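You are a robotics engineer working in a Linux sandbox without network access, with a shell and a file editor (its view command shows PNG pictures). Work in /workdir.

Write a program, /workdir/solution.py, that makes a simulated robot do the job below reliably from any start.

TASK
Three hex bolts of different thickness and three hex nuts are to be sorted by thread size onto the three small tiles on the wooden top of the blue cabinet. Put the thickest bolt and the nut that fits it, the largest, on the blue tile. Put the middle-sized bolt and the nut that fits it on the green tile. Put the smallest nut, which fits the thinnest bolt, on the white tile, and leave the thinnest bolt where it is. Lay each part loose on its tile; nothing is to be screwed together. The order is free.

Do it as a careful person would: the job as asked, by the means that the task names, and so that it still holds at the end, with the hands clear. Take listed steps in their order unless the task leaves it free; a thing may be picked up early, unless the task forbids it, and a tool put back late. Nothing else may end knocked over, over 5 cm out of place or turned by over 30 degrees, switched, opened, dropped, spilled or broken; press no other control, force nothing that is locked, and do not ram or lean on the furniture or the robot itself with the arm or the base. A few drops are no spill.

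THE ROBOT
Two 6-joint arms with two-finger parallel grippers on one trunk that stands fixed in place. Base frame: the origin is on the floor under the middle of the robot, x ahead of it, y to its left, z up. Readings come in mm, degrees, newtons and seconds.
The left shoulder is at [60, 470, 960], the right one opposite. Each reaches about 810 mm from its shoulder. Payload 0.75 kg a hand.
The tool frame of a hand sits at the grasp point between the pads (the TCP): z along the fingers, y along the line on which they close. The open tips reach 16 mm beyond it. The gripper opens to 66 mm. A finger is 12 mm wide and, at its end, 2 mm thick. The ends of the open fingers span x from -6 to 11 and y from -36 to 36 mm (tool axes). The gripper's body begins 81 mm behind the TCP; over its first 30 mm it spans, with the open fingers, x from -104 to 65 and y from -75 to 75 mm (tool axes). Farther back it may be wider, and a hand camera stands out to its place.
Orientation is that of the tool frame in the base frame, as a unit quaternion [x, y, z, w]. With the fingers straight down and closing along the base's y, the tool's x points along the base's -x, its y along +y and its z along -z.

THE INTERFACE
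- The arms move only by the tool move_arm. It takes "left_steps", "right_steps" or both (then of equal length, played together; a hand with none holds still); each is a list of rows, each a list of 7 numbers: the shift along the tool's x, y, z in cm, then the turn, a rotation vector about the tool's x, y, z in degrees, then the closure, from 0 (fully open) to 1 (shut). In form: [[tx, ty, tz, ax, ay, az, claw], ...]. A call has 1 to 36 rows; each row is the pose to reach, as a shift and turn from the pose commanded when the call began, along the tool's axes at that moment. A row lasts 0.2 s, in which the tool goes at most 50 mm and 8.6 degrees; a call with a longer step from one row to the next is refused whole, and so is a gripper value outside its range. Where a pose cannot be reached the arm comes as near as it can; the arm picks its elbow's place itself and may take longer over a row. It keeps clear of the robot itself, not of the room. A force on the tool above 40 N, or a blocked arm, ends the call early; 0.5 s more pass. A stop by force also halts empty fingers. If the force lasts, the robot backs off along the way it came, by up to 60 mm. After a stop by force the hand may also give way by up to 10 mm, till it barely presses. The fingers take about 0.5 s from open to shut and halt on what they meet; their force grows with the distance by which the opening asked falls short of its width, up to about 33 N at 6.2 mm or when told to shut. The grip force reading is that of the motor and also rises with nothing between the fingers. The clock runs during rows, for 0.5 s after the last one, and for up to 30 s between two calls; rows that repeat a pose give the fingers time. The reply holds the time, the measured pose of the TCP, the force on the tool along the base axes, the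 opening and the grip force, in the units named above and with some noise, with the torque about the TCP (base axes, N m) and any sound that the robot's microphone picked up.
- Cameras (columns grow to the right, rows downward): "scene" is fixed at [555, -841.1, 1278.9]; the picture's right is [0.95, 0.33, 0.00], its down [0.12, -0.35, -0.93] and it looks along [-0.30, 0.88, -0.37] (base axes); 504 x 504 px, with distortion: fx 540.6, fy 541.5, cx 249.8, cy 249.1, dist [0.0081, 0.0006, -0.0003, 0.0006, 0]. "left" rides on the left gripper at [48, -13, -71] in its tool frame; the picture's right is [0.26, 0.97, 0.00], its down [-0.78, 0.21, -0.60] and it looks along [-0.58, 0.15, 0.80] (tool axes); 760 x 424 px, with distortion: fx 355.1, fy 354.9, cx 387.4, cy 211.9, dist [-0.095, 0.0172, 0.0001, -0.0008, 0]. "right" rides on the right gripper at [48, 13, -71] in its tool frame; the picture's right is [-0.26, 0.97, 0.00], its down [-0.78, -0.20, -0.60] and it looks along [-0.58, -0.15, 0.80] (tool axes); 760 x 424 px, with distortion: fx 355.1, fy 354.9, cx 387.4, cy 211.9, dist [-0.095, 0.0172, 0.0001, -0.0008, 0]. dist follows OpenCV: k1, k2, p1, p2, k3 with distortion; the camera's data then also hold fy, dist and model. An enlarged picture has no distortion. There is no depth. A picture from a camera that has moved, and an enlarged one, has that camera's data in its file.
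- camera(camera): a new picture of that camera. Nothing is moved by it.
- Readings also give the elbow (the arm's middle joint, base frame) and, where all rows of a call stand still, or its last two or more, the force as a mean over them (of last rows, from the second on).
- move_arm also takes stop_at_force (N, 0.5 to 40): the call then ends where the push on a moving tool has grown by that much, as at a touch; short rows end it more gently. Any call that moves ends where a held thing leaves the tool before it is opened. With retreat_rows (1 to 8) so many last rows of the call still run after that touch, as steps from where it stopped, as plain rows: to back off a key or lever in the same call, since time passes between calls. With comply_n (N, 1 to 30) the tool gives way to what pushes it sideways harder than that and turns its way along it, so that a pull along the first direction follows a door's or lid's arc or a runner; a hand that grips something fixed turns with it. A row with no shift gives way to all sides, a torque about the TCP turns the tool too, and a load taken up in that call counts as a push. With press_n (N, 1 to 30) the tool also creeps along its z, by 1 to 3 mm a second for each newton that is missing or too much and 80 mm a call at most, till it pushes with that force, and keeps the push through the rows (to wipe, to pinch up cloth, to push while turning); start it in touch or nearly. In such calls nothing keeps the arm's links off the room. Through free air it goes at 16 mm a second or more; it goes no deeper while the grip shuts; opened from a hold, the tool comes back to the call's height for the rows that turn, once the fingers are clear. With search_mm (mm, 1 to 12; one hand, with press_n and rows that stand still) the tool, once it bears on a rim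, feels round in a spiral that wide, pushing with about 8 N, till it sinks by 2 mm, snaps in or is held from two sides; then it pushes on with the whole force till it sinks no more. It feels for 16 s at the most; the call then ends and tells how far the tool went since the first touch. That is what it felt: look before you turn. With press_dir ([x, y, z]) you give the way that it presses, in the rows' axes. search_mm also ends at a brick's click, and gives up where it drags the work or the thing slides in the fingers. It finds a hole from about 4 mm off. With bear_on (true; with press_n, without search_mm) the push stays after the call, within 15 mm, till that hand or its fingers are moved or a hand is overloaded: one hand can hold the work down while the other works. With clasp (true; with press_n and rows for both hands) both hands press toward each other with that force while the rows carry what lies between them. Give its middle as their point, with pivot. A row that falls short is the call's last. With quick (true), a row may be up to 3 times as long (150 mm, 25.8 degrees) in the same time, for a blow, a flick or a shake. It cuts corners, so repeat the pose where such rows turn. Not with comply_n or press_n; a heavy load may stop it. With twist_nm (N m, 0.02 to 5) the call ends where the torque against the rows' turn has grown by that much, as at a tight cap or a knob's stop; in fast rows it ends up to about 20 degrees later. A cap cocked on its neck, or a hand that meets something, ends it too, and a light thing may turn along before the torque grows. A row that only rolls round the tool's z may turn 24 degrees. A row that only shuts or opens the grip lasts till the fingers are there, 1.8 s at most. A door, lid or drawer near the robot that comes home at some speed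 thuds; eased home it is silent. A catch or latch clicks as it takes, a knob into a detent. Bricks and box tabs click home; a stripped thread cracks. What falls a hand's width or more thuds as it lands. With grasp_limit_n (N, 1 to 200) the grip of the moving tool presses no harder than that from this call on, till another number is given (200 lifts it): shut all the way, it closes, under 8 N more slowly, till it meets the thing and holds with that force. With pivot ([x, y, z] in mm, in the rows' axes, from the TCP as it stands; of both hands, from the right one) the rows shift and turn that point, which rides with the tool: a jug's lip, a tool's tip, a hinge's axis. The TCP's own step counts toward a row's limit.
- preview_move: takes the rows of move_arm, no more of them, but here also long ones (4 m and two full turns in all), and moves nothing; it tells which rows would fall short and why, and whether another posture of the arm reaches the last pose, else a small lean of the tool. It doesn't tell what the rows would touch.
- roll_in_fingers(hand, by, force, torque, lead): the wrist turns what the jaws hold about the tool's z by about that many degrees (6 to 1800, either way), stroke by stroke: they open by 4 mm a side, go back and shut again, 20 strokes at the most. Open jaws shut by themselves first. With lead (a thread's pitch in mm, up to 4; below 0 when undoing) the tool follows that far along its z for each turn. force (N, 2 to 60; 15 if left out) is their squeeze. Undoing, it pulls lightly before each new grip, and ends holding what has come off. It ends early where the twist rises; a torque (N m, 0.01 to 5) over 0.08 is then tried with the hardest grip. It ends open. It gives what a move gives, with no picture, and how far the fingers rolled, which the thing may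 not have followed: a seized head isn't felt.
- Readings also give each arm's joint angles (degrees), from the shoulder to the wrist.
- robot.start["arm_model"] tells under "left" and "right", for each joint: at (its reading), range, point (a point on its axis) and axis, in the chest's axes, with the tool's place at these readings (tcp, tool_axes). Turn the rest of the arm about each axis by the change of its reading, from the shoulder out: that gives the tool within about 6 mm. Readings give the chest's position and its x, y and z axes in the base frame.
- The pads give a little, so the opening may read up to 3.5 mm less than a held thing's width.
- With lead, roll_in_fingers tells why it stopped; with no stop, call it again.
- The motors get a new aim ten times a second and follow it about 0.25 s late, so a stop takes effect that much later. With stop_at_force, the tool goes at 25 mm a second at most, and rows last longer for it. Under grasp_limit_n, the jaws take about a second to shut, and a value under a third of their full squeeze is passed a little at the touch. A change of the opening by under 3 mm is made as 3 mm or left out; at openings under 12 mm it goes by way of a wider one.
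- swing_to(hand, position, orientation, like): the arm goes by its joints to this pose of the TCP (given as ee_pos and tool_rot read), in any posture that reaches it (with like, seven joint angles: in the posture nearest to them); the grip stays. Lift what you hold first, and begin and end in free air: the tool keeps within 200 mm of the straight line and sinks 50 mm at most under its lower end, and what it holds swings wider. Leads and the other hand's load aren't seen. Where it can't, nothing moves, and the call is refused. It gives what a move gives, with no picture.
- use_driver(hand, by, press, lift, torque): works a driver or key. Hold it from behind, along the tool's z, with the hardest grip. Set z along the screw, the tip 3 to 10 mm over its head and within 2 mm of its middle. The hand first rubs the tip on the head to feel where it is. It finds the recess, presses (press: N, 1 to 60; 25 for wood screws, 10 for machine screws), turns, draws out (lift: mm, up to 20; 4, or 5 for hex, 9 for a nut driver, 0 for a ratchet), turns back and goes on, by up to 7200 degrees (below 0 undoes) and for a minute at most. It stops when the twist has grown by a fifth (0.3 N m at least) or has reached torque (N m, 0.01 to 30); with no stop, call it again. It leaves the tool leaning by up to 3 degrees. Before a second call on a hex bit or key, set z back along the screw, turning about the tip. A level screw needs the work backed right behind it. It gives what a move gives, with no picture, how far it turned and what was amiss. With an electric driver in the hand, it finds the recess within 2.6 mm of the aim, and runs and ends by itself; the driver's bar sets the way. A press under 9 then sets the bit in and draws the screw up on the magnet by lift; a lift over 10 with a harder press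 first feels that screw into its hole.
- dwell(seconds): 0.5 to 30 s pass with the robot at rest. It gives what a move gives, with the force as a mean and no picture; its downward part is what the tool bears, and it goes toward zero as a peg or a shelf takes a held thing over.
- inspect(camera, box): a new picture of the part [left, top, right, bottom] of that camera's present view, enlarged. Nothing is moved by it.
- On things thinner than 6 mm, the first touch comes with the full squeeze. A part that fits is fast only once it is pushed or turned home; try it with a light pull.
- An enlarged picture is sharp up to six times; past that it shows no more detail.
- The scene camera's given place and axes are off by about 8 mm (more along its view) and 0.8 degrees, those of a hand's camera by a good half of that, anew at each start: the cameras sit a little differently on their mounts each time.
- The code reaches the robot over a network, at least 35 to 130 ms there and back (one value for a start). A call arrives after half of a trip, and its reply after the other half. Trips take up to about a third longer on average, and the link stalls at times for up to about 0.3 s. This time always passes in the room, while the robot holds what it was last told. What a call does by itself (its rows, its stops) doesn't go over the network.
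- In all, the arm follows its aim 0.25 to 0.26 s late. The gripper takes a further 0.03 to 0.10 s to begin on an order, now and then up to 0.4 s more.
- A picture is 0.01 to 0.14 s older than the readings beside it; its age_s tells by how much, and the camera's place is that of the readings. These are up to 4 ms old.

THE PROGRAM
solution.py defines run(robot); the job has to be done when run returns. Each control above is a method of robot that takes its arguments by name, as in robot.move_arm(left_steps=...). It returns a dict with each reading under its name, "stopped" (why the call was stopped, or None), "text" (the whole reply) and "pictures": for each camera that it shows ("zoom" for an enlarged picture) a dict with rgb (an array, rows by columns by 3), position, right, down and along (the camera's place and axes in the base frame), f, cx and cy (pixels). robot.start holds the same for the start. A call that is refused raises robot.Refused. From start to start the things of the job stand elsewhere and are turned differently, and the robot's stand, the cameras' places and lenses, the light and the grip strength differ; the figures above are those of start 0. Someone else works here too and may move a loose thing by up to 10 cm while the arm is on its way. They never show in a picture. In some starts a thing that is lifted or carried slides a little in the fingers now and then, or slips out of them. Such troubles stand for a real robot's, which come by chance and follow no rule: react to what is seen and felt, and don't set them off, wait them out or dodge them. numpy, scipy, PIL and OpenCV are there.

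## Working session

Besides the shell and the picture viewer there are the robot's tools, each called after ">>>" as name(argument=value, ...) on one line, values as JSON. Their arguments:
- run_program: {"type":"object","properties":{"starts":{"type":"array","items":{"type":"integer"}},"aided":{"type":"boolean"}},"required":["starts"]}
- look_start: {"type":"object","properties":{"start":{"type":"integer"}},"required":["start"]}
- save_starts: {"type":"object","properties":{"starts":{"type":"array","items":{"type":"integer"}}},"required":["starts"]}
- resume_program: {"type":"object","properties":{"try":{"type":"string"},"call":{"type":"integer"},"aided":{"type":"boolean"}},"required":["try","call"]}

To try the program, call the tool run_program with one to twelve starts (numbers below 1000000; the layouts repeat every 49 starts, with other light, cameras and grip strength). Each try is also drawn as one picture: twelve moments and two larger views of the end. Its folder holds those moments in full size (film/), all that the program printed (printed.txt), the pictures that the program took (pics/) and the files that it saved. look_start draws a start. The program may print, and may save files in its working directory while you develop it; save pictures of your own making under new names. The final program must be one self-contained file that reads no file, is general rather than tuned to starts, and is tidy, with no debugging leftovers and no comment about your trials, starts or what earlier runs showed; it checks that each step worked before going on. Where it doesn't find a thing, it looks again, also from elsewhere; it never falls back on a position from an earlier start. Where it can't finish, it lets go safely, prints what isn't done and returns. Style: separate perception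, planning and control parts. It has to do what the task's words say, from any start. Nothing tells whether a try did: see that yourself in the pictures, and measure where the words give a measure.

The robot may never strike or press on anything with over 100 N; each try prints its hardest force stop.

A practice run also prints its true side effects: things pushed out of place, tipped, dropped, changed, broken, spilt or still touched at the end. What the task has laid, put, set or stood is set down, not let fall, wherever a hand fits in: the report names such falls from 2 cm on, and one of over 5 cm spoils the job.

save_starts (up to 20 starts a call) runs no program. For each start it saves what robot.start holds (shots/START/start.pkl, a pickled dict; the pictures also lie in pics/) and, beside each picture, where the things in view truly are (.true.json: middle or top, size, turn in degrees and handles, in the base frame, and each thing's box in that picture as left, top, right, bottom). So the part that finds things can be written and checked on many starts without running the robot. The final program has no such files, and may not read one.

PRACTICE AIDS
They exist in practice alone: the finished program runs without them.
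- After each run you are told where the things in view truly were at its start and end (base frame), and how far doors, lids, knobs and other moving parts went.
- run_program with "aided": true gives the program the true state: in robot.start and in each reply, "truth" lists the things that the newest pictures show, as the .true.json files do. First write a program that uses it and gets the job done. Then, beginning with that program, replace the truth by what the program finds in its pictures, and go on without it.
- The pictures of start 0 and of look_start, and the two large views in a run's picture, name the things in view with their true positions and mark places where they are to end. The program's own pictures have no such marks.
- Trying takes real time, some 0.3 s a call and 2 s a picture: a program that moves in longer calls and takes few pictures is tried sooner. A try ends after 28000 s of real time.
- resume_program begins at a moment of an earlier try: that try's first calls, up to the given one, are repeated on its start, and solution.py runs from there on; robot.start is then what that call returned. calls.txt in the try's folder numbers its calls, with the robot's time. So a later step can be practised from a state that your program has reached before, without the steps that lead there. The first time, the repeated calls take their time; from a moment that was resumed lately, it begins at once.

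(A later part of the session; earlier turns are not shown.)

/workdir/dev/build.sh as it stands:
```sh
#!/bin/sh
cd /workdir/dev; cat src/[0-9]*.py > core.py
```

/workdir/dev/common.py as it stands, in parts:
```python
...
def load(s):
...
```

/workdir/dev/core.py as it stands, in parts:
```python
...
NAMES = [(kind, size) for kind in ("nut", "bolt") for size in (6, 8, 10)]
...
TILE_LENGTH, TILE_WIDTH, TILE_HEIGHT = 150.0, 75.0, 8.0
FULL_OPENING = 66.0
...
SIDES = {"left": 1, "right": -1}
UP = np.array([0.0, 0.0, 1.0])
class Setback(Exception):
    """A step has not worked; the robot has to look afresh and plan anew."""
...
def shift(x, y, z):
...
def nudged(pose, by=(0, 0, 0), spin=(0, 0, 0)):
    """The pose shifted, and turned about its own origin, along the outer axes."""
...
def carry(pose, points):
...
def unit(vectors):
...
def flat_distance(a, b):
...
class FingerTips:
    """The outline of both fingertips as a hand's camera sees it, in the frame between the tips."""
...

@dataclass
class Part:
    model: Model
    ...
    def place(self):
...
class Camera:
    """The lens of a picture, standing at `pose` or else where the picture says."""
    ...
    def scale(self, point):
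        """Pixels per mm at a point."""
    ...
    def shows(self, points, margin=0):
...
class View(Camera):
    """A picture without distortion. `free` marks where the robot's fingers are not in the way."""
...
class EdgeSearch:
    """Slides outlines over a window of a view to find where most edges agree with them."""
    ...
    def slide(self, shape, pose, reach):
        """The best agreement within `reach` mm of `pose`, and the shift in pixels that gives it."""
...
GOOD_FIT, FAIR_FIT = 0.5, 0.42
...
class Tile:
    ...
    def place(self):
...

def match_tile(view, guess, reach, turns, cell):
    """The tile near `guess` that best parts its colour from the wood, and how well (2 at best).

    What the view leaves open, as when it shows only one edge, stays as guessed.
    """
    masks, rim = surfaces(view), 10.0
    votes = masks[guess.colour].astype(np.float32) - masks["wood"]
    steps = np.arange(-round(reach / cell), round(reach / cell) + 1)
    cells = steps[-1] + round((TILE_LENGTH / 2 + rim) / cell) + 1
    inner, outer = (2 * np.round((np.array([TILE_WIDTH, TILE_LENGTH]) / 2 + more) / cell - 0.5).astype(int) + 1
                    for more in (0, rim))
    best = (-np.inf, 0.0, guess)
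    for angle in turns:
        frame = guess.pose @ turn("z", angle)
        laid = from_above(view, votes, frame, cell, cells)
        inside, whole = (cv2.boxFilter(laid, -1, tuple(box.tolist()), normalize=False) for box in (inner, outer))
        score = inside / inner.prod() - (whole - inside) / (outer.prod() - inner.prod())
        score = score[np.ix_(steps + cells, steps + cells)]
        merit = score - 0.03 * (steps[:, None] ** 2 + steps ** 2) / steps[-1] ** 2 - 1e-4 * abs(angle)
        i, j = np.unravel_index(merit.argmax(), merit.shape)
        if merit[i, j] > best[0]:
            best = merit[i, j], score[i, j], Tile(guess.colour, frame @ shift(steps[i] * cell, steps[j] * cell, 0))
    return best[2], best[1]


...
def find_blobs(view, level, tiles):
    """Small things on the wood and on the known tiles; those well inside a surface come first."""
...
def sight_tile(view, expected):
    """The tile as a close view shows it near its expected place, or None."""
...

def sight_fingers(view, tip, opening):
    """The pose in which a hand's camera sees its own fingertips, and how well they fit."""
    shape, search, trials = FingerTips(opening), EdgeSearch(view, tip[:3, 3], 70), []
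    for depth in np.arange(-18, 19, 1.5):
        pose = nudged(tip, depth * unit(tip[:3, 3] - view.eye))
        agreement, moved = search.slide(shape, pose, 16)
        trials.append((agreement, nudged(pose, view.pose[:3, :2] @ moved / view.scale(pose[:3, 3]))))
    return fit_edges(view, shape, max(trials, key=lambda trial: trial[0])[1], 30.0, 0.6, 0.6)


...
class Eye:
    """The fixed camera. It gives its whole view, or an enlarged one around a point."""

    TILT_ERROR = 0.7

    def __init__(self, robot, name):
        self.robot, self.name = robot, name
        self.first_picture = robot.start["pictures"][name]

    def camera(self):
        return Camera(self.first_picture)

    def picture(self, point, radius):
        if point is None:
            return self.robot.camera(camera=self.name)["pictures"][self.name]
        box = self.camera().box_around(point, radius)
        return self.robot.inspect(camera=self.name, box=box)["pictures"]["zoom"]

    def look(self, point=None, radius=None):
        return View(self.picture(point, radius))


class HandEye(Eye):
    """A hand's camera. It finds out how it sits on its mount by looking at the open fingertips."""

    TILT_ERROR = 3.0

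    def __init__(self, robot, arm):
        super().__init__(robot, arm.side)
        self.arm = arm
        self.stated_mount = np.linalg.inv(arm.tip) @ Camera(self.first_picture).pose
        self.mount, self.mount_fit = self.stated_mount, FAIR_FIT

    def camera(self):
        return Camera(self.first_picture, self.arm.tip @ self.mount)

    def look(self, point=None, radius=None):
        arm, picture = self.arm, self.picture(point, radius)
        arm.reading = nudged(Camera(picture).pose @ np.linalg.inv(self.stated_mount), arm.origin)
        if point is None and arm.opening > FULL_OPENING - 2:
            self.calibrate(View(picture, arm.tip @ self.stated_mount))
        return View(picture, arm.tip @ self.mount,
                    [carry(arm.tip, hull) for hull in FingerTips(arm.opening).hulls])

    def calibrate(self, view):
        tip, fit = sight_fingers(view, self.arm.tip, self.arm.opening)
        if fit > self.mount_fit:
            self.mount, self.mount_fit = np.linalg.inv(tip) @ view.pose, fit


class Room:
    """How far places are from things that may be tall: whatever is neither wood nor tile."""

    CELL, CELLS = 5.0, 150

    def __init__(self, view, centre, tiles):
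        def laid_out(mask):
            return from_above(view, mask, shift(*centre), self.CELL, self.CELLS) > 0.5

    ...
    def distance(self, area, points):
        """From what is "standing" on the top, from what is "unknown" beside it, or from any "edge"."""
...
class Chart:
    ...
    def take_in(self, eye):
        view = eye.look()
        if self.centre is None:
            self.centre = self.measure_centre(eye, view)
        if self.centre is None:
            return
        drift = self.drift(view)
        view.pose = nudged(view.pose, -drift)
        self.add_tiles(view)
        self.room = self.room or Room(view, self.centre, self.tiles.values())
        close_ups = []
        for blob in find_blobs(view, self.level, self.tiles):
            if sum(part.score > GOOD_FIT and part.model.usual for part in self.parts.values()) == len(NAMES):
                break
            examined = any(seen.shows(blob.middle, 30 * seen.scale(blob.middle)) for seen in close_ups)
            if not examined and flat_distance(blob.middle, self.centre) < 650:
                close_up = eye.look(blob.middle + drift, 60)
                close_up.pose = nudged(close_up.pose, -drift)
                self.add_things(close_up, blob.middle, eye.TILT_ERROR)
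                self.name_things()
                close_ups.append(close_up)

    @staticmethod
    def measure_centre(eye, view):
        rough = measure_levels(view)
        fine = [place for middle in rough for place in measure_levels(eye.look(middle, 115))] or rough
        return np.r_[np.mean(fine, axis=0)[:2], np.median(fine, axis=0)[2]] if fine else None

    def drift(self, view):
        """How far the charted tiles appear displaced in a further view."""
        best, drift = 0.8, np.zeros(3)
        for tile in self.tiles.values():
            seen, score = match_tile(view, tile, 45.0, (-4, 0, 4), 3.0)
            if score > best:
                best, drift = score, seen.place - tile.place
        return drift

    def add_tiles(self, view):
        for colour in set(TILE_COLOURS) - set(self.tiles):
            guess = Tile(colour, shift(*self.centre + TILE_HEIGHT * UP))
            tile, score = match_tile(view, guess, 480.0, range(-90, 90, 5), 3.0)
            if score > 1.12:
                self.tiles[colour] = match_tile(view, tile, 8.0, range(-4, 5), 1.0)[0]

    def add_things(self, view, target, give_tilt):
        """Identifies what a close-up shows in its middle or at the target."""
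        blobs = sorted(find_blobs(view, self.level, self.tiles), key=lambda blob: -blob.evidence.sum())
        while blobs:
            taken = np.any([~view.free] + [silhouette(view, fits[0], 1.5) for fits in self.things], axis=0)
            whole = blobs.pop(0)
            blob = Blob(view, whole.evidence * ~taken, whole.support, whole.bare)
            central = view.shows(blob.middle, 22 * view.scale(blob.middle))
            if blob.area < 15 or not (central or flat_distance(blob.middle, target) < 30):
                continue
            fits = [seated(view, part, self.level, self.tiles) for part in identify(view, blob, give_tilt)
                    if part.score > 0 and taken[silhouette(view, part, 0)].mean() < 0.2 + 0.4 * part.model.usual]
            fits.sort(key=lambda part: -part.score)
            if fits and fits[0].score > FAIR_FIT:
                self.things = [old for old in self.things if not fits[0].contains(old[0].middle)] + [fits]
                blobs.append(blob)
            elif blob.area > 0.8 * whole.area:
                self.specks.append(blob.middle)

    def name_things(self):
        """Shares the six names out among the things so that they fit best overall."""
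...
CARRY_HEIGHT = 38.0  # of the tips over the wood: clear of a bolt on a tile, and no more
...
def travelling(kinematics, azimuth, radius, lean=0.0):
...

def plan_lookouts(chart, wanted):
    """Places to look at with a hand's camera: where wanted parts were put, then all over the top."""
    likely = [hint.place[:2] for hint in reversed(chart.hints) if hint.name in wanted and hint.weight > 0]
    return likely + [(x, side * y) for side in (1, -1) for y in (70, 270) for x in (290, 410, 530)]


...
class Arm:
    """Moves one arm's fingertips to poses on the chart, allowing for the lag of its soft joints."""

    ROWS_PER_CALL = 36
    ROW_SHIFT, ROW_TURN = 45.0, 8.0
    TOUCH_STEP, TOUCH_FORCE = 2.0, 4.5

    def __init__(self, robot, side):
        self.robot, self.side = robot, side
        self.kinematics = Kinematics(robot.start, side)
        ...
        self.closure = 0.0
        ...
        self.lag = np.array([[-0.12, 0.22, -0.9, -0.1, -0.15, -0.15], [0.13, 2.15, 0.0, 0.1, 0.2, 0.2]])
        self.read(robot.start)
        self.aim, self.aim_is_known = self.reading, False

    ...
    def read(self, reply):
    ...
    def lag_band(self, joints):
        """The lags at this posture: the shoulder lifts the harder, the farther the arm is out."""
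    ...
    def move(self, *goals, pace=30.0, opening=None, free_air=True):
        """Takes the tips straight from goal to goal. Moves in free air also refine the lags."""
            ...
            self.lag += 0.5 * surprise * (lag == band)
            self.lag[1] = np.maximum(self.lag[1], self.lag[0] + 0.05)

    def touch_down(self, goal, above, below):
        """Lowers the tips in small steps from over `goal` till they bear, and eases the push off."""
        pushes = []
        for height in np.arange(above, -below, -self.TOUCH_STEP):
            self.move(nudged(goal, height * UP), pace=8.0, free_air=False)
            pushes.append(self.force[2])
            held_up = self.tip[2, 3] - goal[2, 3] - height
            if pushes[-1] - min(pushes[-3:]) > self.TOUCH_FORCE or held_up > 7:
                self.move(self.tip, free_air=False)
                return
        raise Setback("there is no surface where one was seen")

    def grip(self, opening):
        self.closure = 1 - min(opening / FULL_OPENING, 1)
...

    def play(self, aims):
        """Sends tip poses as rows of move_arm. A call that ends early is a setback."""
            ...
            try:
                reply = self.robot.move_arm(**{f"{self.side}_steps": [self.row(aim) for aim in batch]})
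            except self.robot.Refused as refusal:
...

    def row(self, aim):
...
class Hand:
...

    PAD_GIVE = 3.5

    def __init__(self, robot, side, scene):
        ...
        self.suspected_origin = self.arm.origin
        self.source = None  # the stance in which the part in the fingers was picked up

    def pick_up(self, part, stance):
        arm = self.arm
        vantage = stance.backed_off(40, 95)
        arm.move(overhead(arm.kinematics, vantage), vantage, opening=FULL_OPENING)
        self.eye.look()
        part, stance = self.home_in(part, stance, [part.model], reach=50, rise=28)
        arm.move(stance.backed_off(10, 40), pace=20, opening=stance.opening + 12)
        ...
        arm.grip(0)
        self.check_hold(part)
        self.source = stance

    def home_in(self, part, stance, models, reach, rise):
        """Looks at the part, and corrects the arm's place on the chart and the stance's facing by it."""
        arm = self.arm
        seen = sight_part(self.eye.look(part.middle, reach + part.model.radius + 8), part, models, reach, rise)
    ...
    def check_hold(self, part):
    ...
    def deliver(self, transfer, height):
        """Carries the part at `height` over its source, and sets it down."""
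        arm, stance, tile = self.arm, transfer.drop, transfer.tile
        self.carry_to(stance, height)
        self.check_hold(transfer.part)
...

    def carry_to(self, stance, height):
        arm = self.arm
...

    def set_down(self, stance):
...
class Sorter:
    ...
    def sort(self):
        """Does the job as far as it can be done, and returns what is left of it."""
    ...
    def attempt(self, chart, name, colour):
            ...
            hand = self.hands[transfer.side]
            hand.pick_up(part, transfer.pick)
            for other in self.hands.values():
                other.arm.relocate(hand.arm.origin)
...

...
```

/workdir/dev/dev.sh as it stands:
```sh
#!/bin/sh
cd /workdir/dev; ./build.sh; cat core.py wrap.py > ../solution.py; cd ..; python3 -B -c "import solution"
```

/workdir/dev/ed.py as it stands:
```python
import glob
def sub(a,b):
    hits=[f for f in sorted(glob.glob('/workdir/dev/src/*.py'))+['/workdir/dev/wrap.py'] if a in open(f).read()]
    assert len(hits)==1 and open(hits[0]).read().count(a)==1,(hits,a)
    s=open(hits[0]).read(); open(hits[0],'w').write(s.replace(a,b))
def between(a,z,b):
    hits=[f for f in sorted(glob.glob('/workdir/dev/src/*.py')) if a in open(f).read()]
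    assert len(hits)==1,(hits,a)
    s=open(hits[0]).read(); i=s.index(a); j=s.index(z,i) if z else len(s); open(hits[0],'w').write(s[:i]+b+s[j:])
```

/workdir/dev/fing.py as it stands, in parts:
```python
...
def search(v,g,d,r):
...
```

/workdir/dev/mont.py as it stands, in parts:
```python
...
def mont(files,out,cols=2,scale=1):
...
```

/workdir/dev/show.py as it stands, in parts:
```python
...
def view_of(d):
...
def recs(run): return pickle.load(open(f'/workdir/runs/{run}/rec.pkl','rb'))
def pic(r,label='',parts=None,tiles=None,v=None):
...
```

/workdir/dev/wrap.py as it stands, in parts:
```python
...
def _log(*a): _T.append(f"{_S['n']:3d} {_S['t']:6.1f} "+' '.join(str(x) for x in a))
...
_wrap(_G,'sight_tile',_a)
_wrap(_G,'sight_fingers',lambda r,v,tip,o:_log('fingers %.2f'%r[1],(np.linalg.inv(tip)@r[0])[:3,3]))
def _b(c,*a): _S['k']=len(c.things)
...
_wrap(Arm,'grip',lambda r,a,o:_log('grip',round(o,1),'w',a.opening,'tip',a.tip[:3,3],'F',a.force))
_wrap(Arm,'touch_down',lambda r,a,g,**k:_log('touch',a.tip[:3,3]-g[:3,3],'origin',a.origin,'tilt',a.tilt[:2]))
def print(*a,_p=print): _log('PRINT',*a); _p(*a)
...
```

```bash
cd /workdir/dev; cat > /tmp/e.py <<'E'
from ed import *
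sub('''def match_tile(view, guess, reach, turns, cell):''','''def match_tile(view, guess, reach, turns, cell, rim_weight=0.0):''')
sub('''    What the view leaves open, as when it shows only one edge, stays as guessed.
''','''    What the view leaves open, as when it shows only one edge, stays as guessed. With a
    `rim_weight`, wood all around counts too, which tells a tile from larger things of its colour.
''')
sub('''        score = inside / inner.prod() - (whole - inside) / (outer.prod() - inner.prod())
        score = score[np.ix_(steps + cells, steps + cells)]
        merit = score - 0.03 * (steps[:, None] ** 2 + steps ** 2) / steps[-1] ** 2 - 1e-4 * abs(angle)
''','''        searched = np.ix_(steps + cells, steps + cells)
        glaze, wood = inside[searched] / inner.prod(), (inside - whole)[searched] / (outer.prod() - inner.prod())
        surprise = 0.01 * (steps[:, None] ** 2 + steps ** 2) / steps[-1] ** 2 + 1e-4 * abs(angle)
        score, merit = glaze + wood, glaze + rim_weight * wood - surprise
''')
sub('''range(-90, 90, 5), 3.0)''','''range(-90, 90, 5), 3.0, rim_weight=1.0)''')
sub('''22 * view.scale(blob.middle))''','''27 * view.scale(blob.middle))''')
sub('''30 * seen.scale(blob.middle))''','''33 * seen.scale(blob.middle))''')
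E
PYTHONPATH=. python3 /tmp/e.py; ./build.sh; cat > treg.py <<'E'
from show import *
ims=[]
for run in sorted(glob.glob('/workdir/runs/*/rec.pkl')):
    run=run.split('/')[-2]
    if run<sys.argv[1]: continue
    for i,r in enumerate(recs(run)):
        if r['kind']!='tile': continue
        v=view_of(r['view']); e=Tile(r['colour'],r['exp']); t=sight_tile(v,e)
        old=r['tiles'].get(r['colour'])
        print(run,i,r['colour'],None if old is None else (old[:2,3]-e.place[:2]),None if t is None else (t.place-e.place)[:2],end=' | ' if len(ims)%2==0 else '\n')
        ims.append(pic(r,run[9:]+':'+str(i),tiles={} if t is None else {t.colour:t.pose},v=v))
mont(ims[:36],'v/m.png',5,.5); mont(ims[36:],'v/m2.png',5,.5) if ims[36:] else 0
E
python3 treg.py 006
```

```text
006_start0 11 blue [  3.1  13.0] [  3.1  13.0] | 006_start0 12 blue [-0.9 -1.2] [ 0.0  0.0]
006_start0 24 blue [-0.8 -1.3] [ 18.7  30.9] | 006_start0 35 green [-2.0  4.0] [-2.0  4.0]
006_start0 46 green [ 3.0  7.9] [ 3.0  7.9] | 006_start0 57 white [ 2.4  4.8] [ 2.4  4.8]
006_start14 9 blue [ 5.4  5.2] [ 5.4  5.2] | 006_start14 21 blue [-8.6  8.3] [-9.7  9.4]
006_start14 22 blue [ 1.1  3.2] [-1.0  3.2] | 006_start14 34 green [ 0.2  3.0] [-0.1  4.5]
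006_start14 47 green [  2.8  10.6] [  2.8  10.6] | 006_start14 48 green [ 9.0  1.3] [ 4.5  1.4]
006_start14 49 green [-10.5   1.7] [-10.5   1.7] | 006_start14 62 white [ 1.2 -0.9] [ 1.2 -0.9]
006_start16 11 blue [ 7.4  1.9] [ 7.5  0.4] | 006_start16 12 blue [ 0.0  0.0] [ 0.0  0.0]
006_start16 34 blue [ 17.1  26.1] [ 15.0  15.2] | 006_start16 35 blue [-2.7 -4.7] [-5.6 -6.4]
006_start16 57 green [ 3.3 -0.8] [ 5.6 -3.0] | 006_start16 73 green None [ 2.8  1.1]
006_start16 94 white [ 6.2  4.2] [ 6.2  4.2] | 006_start16 116 green None [ 4.0 -1.4]
006_start16 137 green None [-0.7 -2.0] | 006_start16 165 green None [ 4.0 -1.4]
006_start16 186 green [10.9 -4.4] [ 8.1 -0.3] | 006_start16 187 green [-2.1  5.6] [-2.1  5.6]
006_start8 18 blue [-9.1 -3.1] [-8.4 -2.3] | 006_start8 19 blue [ 1.9  1.0] [ 0.4  1.4]
006_start8 36 green [-5.2 -1.4] [-3.7 -2.0] | 006_start8 51 green [ 2.9 -0.9] [ 2.9 -0.9]
006_start8 75 blue [-0.5 -1.4] [-0.8 -2.9] | 006_start8 127 white [-1.8 -2.8] [-4.9 -2.3]
007_start1 33 blue [ 6.1  2.8] [ 6.1  2.8] | 007_start1 66 blue [ -9.8 -11.3] [-9.7 -9.8]
007_start1 67 blue [-1.7 -5.9] [-1.6 -1.4] | 007_start1 80 green [-2.1 -2.6] [-3.6 -3.1]
007_start1 93 green [ 2.0 -0.8] [-0.7 -2.0] | 007_start1 106 white [ 3.3  0.4] [ 1.9  0.9]
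007_start2 11 blue [-1.4 -0.5] [-2.6  2.2] | 007_start2 23 blue [  9.7 -23.6] [  6.5 -16.8]
007_start2 24 blue [-10.8  28.0] [-13.7  28.4] | 007_start2 25 blue [ 11.3 -29.4] [-2.0  0.8]
007_start2 37 green [-2.6  3.3] [-2.7  3.3] | 007_start2 49 green [-2.7  3.3] [-4.2  3.4]
007_start2 61 white [ 1.4  3.1] [ 1.4  3.1] | 007_start2 73 blue [-3.7  4.9] [-3.7  4.9]
007_start3 11 blue [ 5.7 -2.3] [ 5.8 -2.1] | 007_start3 24 blue [ 8.6  5.2] [ 6.7  4.5]
007_start3 25 blue [ 5.2 -3.0] [ 1.7 -2.9] | 007_start3 38 green [ 5.2 -5.4] [ 3.3 -6.7]
007_start3 51 green [ 4.1  3.5] [ 0.0  0.0] | 007_start3 64 white [ 0.6  4.7] [-3.7  4.0]
007_start5 10 blue [ 7.6  2.9] [ 8.8  5.0] | 007_start5 11 blue [ 1.5  1.5] [ 1.3  3.1]
007_start5 22 blue [ 22.4   7.9] [ 14.6   5.8] | 007_start5 23 blue [-19.5   2.7] [-19.5   1.2]
007_start5 24 blue [ 0.2 -3.0] [ 0.2 -3.0] | 007_start5 35 green [  1.1  15.0] [-1.5  0.3]
007_start5 36 green [  2.7  11.8] [ -1.3 -13.5] | 007_start5 37 green [  2.6  10.3] [ -3.0 -25.4]
007_start5 48 green [-1.7  6.5] [-1.7  6.5] | 007_start5 59 white [-0.3 -3.0] [-0.3 -3.0]
007_start6 11 blue [ 4.8  9.8] [ 3.8  8.7] | 007_start6 12 blue [ 0.0  0.0] [-1.0 -1.1]
007_start6 24 blue [-0.8 -3.2] [-3.1 -1.3] | 007_start6 36 green [ 5.8 -1.6] [ 7.2 -1.9]
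007_start6 48 green [-1.4  0.4] [-2.9  0.8] | 007_start6 60 white [ 0.0  0.0] [-0.7  1.3]
007_start7 38 blue [ 2.9  0.7] [ 3.3 -0.7] | 007_start7 59 green [ 1.1 -5.9] [ 0.0  0.0]
007_start7 79 green [ 2.8  1.9] [ 2.8  1.9] | 007_start7 101 white [ 25.1  10.1] [ 2.8  1.2]
007_start7 102 white [-15.7  -9.0] [-21.5 -10.8] | 007_start7 103 white [-6.1 -1.2] [-6.1 -1.0]
007_start7 134 blue [ 3.6 -2.2] [ 3.6 -2.2] | 
```

View /workdir/dev/v/m2.png

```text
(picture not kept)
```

```bash
cd /workdir/dev; cat > /tmp/s.py <<'E'
import re,glob,numpy as np,sys
free=[];
for f in sorted(glob.glob('/workdir/runs/00[5-7]*/trace.txt')):
    seq=[]
    for l in open(f):
        m=re.search(r'mv (.) \[(.*?)\] err \[(.*?)\] F \[(.*?)\]',l)
        if m: seq.append([np.array(g.split(),float) for g in m.groups()[1:]])
        elif ' touch ' in l:
            s=seq[:-1]; k=len(s)-1
            while k>0 and abs(s[k-1][0][2]-s[k][0][2]-2)<.15: k-=1
            s=s[k:]; z=[g[2]+e[2] for g,e,F in s]
            for i,(g,e,F) in enumerate(s):
                if z[i]-z[-1]>1.5: free.append((e[2],F[2],F[2]-min(x[2][2] for x in s[max(0,i-2):i+1]),z[i-1]-z[i] if i else 9,i))
free=np.array(free); np.set_printoptions(suppress=True,precision=1)
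print(len(free)); print(np.percentile(free,[0,5,50,95,99,100],axis=0)); print(free[free[:,0]>2.0])
E
python3 /tmp/s.py
```

```text
371
[[-4.8 -8.2  0.  -6.9  0. ]
 [-1.8 -0.9  0.  -0.2  0. ]
 [ 0.3  5.7  0.   2.4  1. ]
 [ 2.6  6.8  1.8  9.   4. ]
 [ 3.8  7.5  3.9  9.   5. ]
 [ 4.2  7.8  4.3  9.   6. ]]
[[ 2.2  6.   0.2  1.3  2. ]
 [ 2.8  0.9  0.  -0.3  1. ]
 [ 2.3  6.6  0.   1.4  1. ]
 [ 2.5 -0.3  1.3 -0.2  5. ]
 [ 3.3 -0.1  0.   0.   3. ]
 [ 2.1 -0.4  0.5 -2.4  3. ]
 [ 4.1 -0.9  0.  -6.9  1. ]
 [ 4.2 -0.2  3.2 -0.9  4. ]
 [ 2.2  5.8  0.   9.   0. ]
 [ 3.   0.5  0.   9.   0. ]
 [ 2.3  2.1  2.   0.6  3. ]
 [ 2.1  1.1  0.   0.6  1. ]
 [ 3.4 -3.2  0.  -0.4  2. ]
 [ 3.  -1.4  1.8  2.4  3. ]
 [ 2.1  6.3  0.   9.   0. ]
 [ 2.4  5.1  1.6  1.   2. ]
 [ 2.5  6.6  3.1  1.9  3. ]
 [ 2.5  6.3  0.   9.   0. ]
 [ 2.9  6.2  0.   1.6  1. ]
 [ 2.7  7.   0.8  2.2  2. ]
 [ 2.2  6.3  0.1  2.5  3. ]
 [ 2.3  6.8  0.5  1.9  4. ]
 [ 2.2  3.9  4.1  0.3  5. ]
 [ 2.2  5.4  0.   9.   0. ]
 [ 3.1  2.1  0.   0.3  3. ]
 [ 2.9  5.5  3.4  2.2  4. ]
 [ 3.5  6.1  4.   1.4  5. ]
 [ 3.3  1.8  2.4  0.4  4. ]
 [ 3.5  5.4  0.   0.5  2. ]
 [ 2.3  3.   0.   0.2  3. ]
 [ 2.5  1.   0.   9.   0. ]
 [ 2.3  2.4  1.4  2.2  1. ]
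 [ 2.7  6.5  0.   9.   0. ]
 [ 2.8  4.3  0.5  1.2  2. ]
 [ 2.3  5.   1.2  2.5  3. ]
 [ 4.2  0.7  0.   0.1  4. ]
 [ 3.9  2.7  2.   2.3  5. ]
 [ 3.7  3.   2.3  2.2  6. ]]
```

```bash
cd /workdir/dev; cat > /tmp/s.py <<'E'
import re,glob,numpy as np,sys
np.set_printoptions(suppress=True,precision=1,linewidth=200)
for f in sorted(glob.glob('/workdir/runs/00[5-7]*/trace.txt')):
    lev=None; F={'l':[],'r':[]}
    for l in open(f):
        m=re.search(r'level (\d+)',l)
        if m: lev=int(m.group(1))
        m=re.search(r'mv (.) \[(.*?)\] err \[(.*?)\] F \[(.*?)\]',l)
        if m:
            g,e,ff=[np.array(g.split(),float) for g in m.groups()[1:]]
            if lev is None or g[2]>lev+20: F[m.group(1)].append(ff[2])
    print(f.split('/')[-2],*[np.sort(F[s])[-5:] for s in 'lr'])
E
python3 /tmp/s.py
```

```text
005_start4 [5.7 5.9 6.  6.3 6.3] [-2.   1.8  3.8  5.1  6.3]
006_start0 [-7.7 -2.3 -0.6  1.2  6.4] [6.6 6.6 6.7 6.7 6.8]
006_start14 [6.4 6.5 6.9 7.  7. ] [5.5 5.5 5.5 5.6 6. ]
006_start16 [6.4 6.6 6.7 8.  8.3] [6.2 6.2 6.2 6.3 6.7]
006_start8 [6.6 6.6 6.7 6.7 6.8] [-8.1 -4.6  3.4  5.6  5.9]
007_start1 [6.9 7.  7.2 7.2 7.3] [-1.2 -0.   3.8  4.2  5.9]
007_start2 [5.6 5.7 5.8 5.9 6.1] [6.1 6.5 6.9 7.8 8.7]
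007_start3 [5.6 6.  6.5 6.6 6.9] [2.8 5.7 6.5 7.  7.2]
007_start5 [3.5 3.7 5.4 5.6 5.6] [5.8 5.9 6.  6.2 6.4]
007_start6 [6.2 6.2 6.3 6.6 6.7] [5.5 6.  6.4 6.5 6.6]
007_start7 [6.5 6.5 7.  7.  7.4] [-6.5 -0.7  3.5  5.3  6.3]
```

```bash
cd /workdir/dev; cat > /tmp/e.py <<'E'
from ed import *
# --- arm
sub('''    TOUCH_STEP, TOUCH_FORCE = 2.0, 4.5
''','''    TOUCH_STEP, TOUCH_FORCE = 2.0, 2.5
    GRIP_FORCE = 40.0
''')
sub('''        self.read(robot.start)
        self.aim,''','''        self.friction = 0.0  # the largest upward force that the joints have feigned in free air
        self.read(robot.start)
        self.aim,''')
sub('''            self.lag[1] = np.maximum(self.lag[1], self.lag[0] + 0.05)
''','''            self.lag[1] = np.maximum(self.lag[1], self.lag[0] + 0.05)
            self.friction = max(self.friction, min(self.force[2], 15.0))
''')
between('''        pushes = []
''','''    def grip''','''        for height in np.arange(above, -below, -self.TOUCH_STEP):
            self.move(nudged(goal, height * UP), pace=8.0, free_air=False)
            held_up = self.tip[2, 3] - goal[2, 3] - height
            if self.force[2] > self.friction + self.TOUCH_FORCE or held_up > 8:
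                joints = self.kinematics.joints(self.reading)
                self.play([self.kinematics.tip(joints + self.lag_band(joints).mean(axis=0))] * 2)
                return
        raise Setback("there is no surface where one was seen")

''')
sub('''self.robot.move_arm(**{f"{self.side}_steps": [self.row(aim) for aim in batch]})''','''self.robot.move_arm(**{f"{self.side}_steps": [self.row(aim) for aim in batch]},
                                            grasp_limit_n=self.GRIP_FORCE)''')
# --- eyes
sub('''    TILT_ERROR = 0.7
''','''    TILT_ERROR, RANGE = 0.7, np.inf
''')
between('''    TILT_ERROR = 3.0
''','''class Room''','''    TILT_ERROR, RANGE = 3.0, 300.0

    def __init__(self, robot, arm):
        super().__init__(robot, arm.side)
        self.arm = arm
        self.stated_mount = np.linalg.inv(arm.tip) @ Camera(self.first_picture).pose
        self.mount, self.mount_fit = self.stated_mount, 0.7  # one finger alone makes a fit of a half
        self.load = []  # hulls of what the fingers hold, in the frame between the tips
        self.calibrate(self.first_picture)

    @property
    def calibrated(self):
        return self.mount_fit > 0.88

    def camera(self):
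        return Camera(self.first_picture, self.arm.tip @ self.mount)

    def look(self, point=None, radius=None):
        arm, picture = self.arm, self.picture(point, radius)
        arm.reading = nudged(Camera(picture).pose @ np.linalg.inv(self.stated_mount), arm.origin)
        if point is None and not self.calibrated:
            self.calibrate(picture)
        return View(picture, arm.tip @ self.mount,
                    [carry(arm.tip, hull) for hull in FingerTips(arm.opening).hulls + self.load])

    def calibrate(self, picture):
        if self.arm.opening > FULL_OPENING - 2:
            tip, fit = sight_fingers(View(picture, self.stated_mount), self.arm.opening)
            if fit > self.mount_fit:
                self.mount, self.mount_fit = np.linalg.inv(tip) @ self.stated_mount, fit


''')
between('''def sight_fingers(view, tip, opening):''','''        agreement, moved = search.slide(shape, pose, 16)''','''def sight_fingers(view, opening):
    """The pose, near the origin, in which a hand's camera sees its own fingertips, and how well they fit."""
    shape, search, trials = FingerTips(opening), EdgeSearch(view, np.zeros(3), 70), []
    for depth in np.arange(-18, 19, 1.5):
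        pose = shift(*depth * unit(view.eye))
''')
sub('''lambda r,v,tip,o:_log('fingers %.2f'%r[1],(np.linalg.inv(tip)@r[0])[:3,3])''','''lambda r,v,o:_log('fingers %.2f'%r[1],r[0][:3,3])''')
# --- chart
between('''        drift = self.drift(view)
''','''    @staticmethod''','''        drifts = self.drifts(view)
        overall = weighted_drift(drifts, view.eye)
        view.pose = nudged(view.pose, -overall)
        self.add_tiles(view)
        self.room = self.room or Room(view, self.centre, self.tiles.values())
        close_ups = []
        for blob in find_blobs(view, self.level, self.tiles):
            if sum(part.score > GOOD_FIT and part.model.usual for part in self.parts.values()) == len(NAMES):
                break
            drift = weighted_drift(drifts, blob.middle)
            place = blob.middle + overall - drift
            examined = any(seen.shows(place, 33 * seen.scale(place)) for seen in close_ups)
            if not examined and flat_distance(place, self.centre) < 650 and flat_distance(place, view.eye) < eye.RANGE:
                close_up = eye.look(place + drift, 60)
                close_up.pose = nudged(close_up.pose, -drift)
                self.add_things(close_up, place, eye.TILT_ERROR)
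                self.name_things()
                close_ups.append(close_up)

''')
between('''    def drift(self, view):''','''    def add_tiles''','''    def drifts(self, view):
        """For each charted tile that a further view shows, its place and how far it appears displaced."""
        sightings = [(tile, *match_tile(view, tile, 45.0, (-4, 0, 4), 3.0)) for tile in self.tiles.values()]
        return [(tile.place, seen.place - tile.place) for tile, seen, score in sightings if score > 0.8]

''')
sub('''@dataclass
class Hint:''','''def weighted_drift(drifts, place):
    """How far things appear displaced at a place, judged mostly by the nearest tile."""
    if not drifts:
        return np.zeros(3)
    places, shifts = zip(*drifts)
    return np.average(shifts, axis=0, weights=(flat_distance(places, place) + 30) ** -4)


@dataclass
class Hint:''')
# --- planning
sub('''def plan_lookouts(chart, wanted):''','''def plan_backdrops(kinematics, mount, chart):
    """Poses in which a hand's camera sees its open fingertips against the top, the surest first."""
    def margin(tip):
        eye, fingers = (tip @ mount)[:3, 3], carry(tip, [[0, side * FULL_OPENING / 2, 0] for side in (-1, 1)])
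        behind = eye + (fingers - eye) * (chart.level - eye[2]) / (fingers - eye)[:, 2:]
        return min(chart.room.distance("edge", behind).min(), chart.room.distance("standing", tip[:3, 3]) - 60, 60)

    poses = [travelling(kinematics, azimuth, radius) for radius in (250, 310, 370) for azimuth in range(-60, 61, 20)]
    return sorted(poses, key=lambda tip: -margin(tip))[:4]


def plan_lookouts(chart, wanted):''')
# --- hand
sub('''    PAD_GIVE = 3.5
''','''    PAD_GIVE = 2.5
''')
sub('''    def pick_up(self, part, stance):
''','''    def calibrate(self, chart):
        for pose in plan_backdrops(self.arm.kinematics, self.eye.mount, chart):
            if not self.eye.calibrated:
                self.arm.move(pose, opening=FULL_OPENING)
                self.eye.look()

    def pick_up(self, part, stance):
''')
sub('''        self.eye.look()
        part, stance = self.home_in(part, stance, [part.model], reach=50''','''        part, stance = self.home_in(part, stance, [part.model], reach=50''')
sub('''        self.source = stance

''','''        self.source = stance
        held = carry(np.linalg.inv(arm.tip), part.points)
        self.eye.load = [held + 4 * unit(held - held.mean(axis=0)) + [0, side, 0] for side in (-3, 3)]

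''')
between('''        arm, stance, tile = self.arm, transfer.drop, transfer.tile
''','''    def carry_to''','''        self.carry_to(transfer.drop, height)
        self.check_hold(transfer.part)
        self.set_down(self.line_up(transfer.drop, transfer.tile) if transfer.tile else transfer.drop)

    def line_up(self, stance, tile):
        """The stance, moved along with the tile as the hand's camera sees it."""
        for _ in range(4):
            seen = sight_tile(self.eye.look(), tile)
            if seen is None:
                break
            place = carry(seen.pose @ np.linalg.inv(tile.pose), stance.place)
            correction, stance, tile = flat_distance(place, stance.place), replace(stance, place=place), seen
            if correction < 8:
                return stance
            self.arm.move(stance.tip(CARRY_HEIGHT - TILE_HEIGHT), pace=12)
        raise Setback(f"the {tile.colour} tile is not where it was")

''')
sub('''        self.source = None
        for _ in range(3):''','''        self.source, self.eye.load = None, []
        for _ in range(3):''')
sub('''            hand.pick_up(part, transfer.pick)
''','''            hand.calibrate(chart)
            hand.pick_up(part, transfer.pick)
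''')
sub(''''touch',a.tip[:3,3]-g[:3,3],''',''''touch',a.tip[:3,3]-g[:3,3],'F',a.force,'fric %.1f'%a.friction,''')
E
PYTHONPATH=. python3 /tmp/e.py; ./dev.sh; (python3 zreg.py z2.pkl > z2.txt 2>&1 &) ; python3 - <<'E'
import sys; sys.path.insert(0,'/workdir/dev')
from core import *
import pickle
class R: pass
for s in range(20):
    r=R(); r.start=pickle.load(open(f'/workdir/shots/{s}/start.pkl','rb'))
    print(s,[round(float(HandEye(r,Arm(r,side)).mount_fit),2) for side in SIDES],end=' ')
E
```

```text
0 [0.98, 0.85] 1 [0.99, 0.99] 2 [0.99, 0.99] 3 [0.99, 0.99] 4 [0.7, 0.99] 5 [0.98, 0.83] 6 [0.99, 0.99] 7 [0.93, 0.97] 8 [0.98, 0.95] 9 [0.99, 0.84] 10 [0.99, 0.99] 11 [0.98, 0.99] 12 [1.0, 0.99] 13 [0.7, 0.99] 14 [0.96, 0.93] 15 [0.98, 0.92] 16 [0.9, 0.97] 17 [0.99, 0.7] 18 [0.7, 0.98] 19 [0.99, 0.99] 
```

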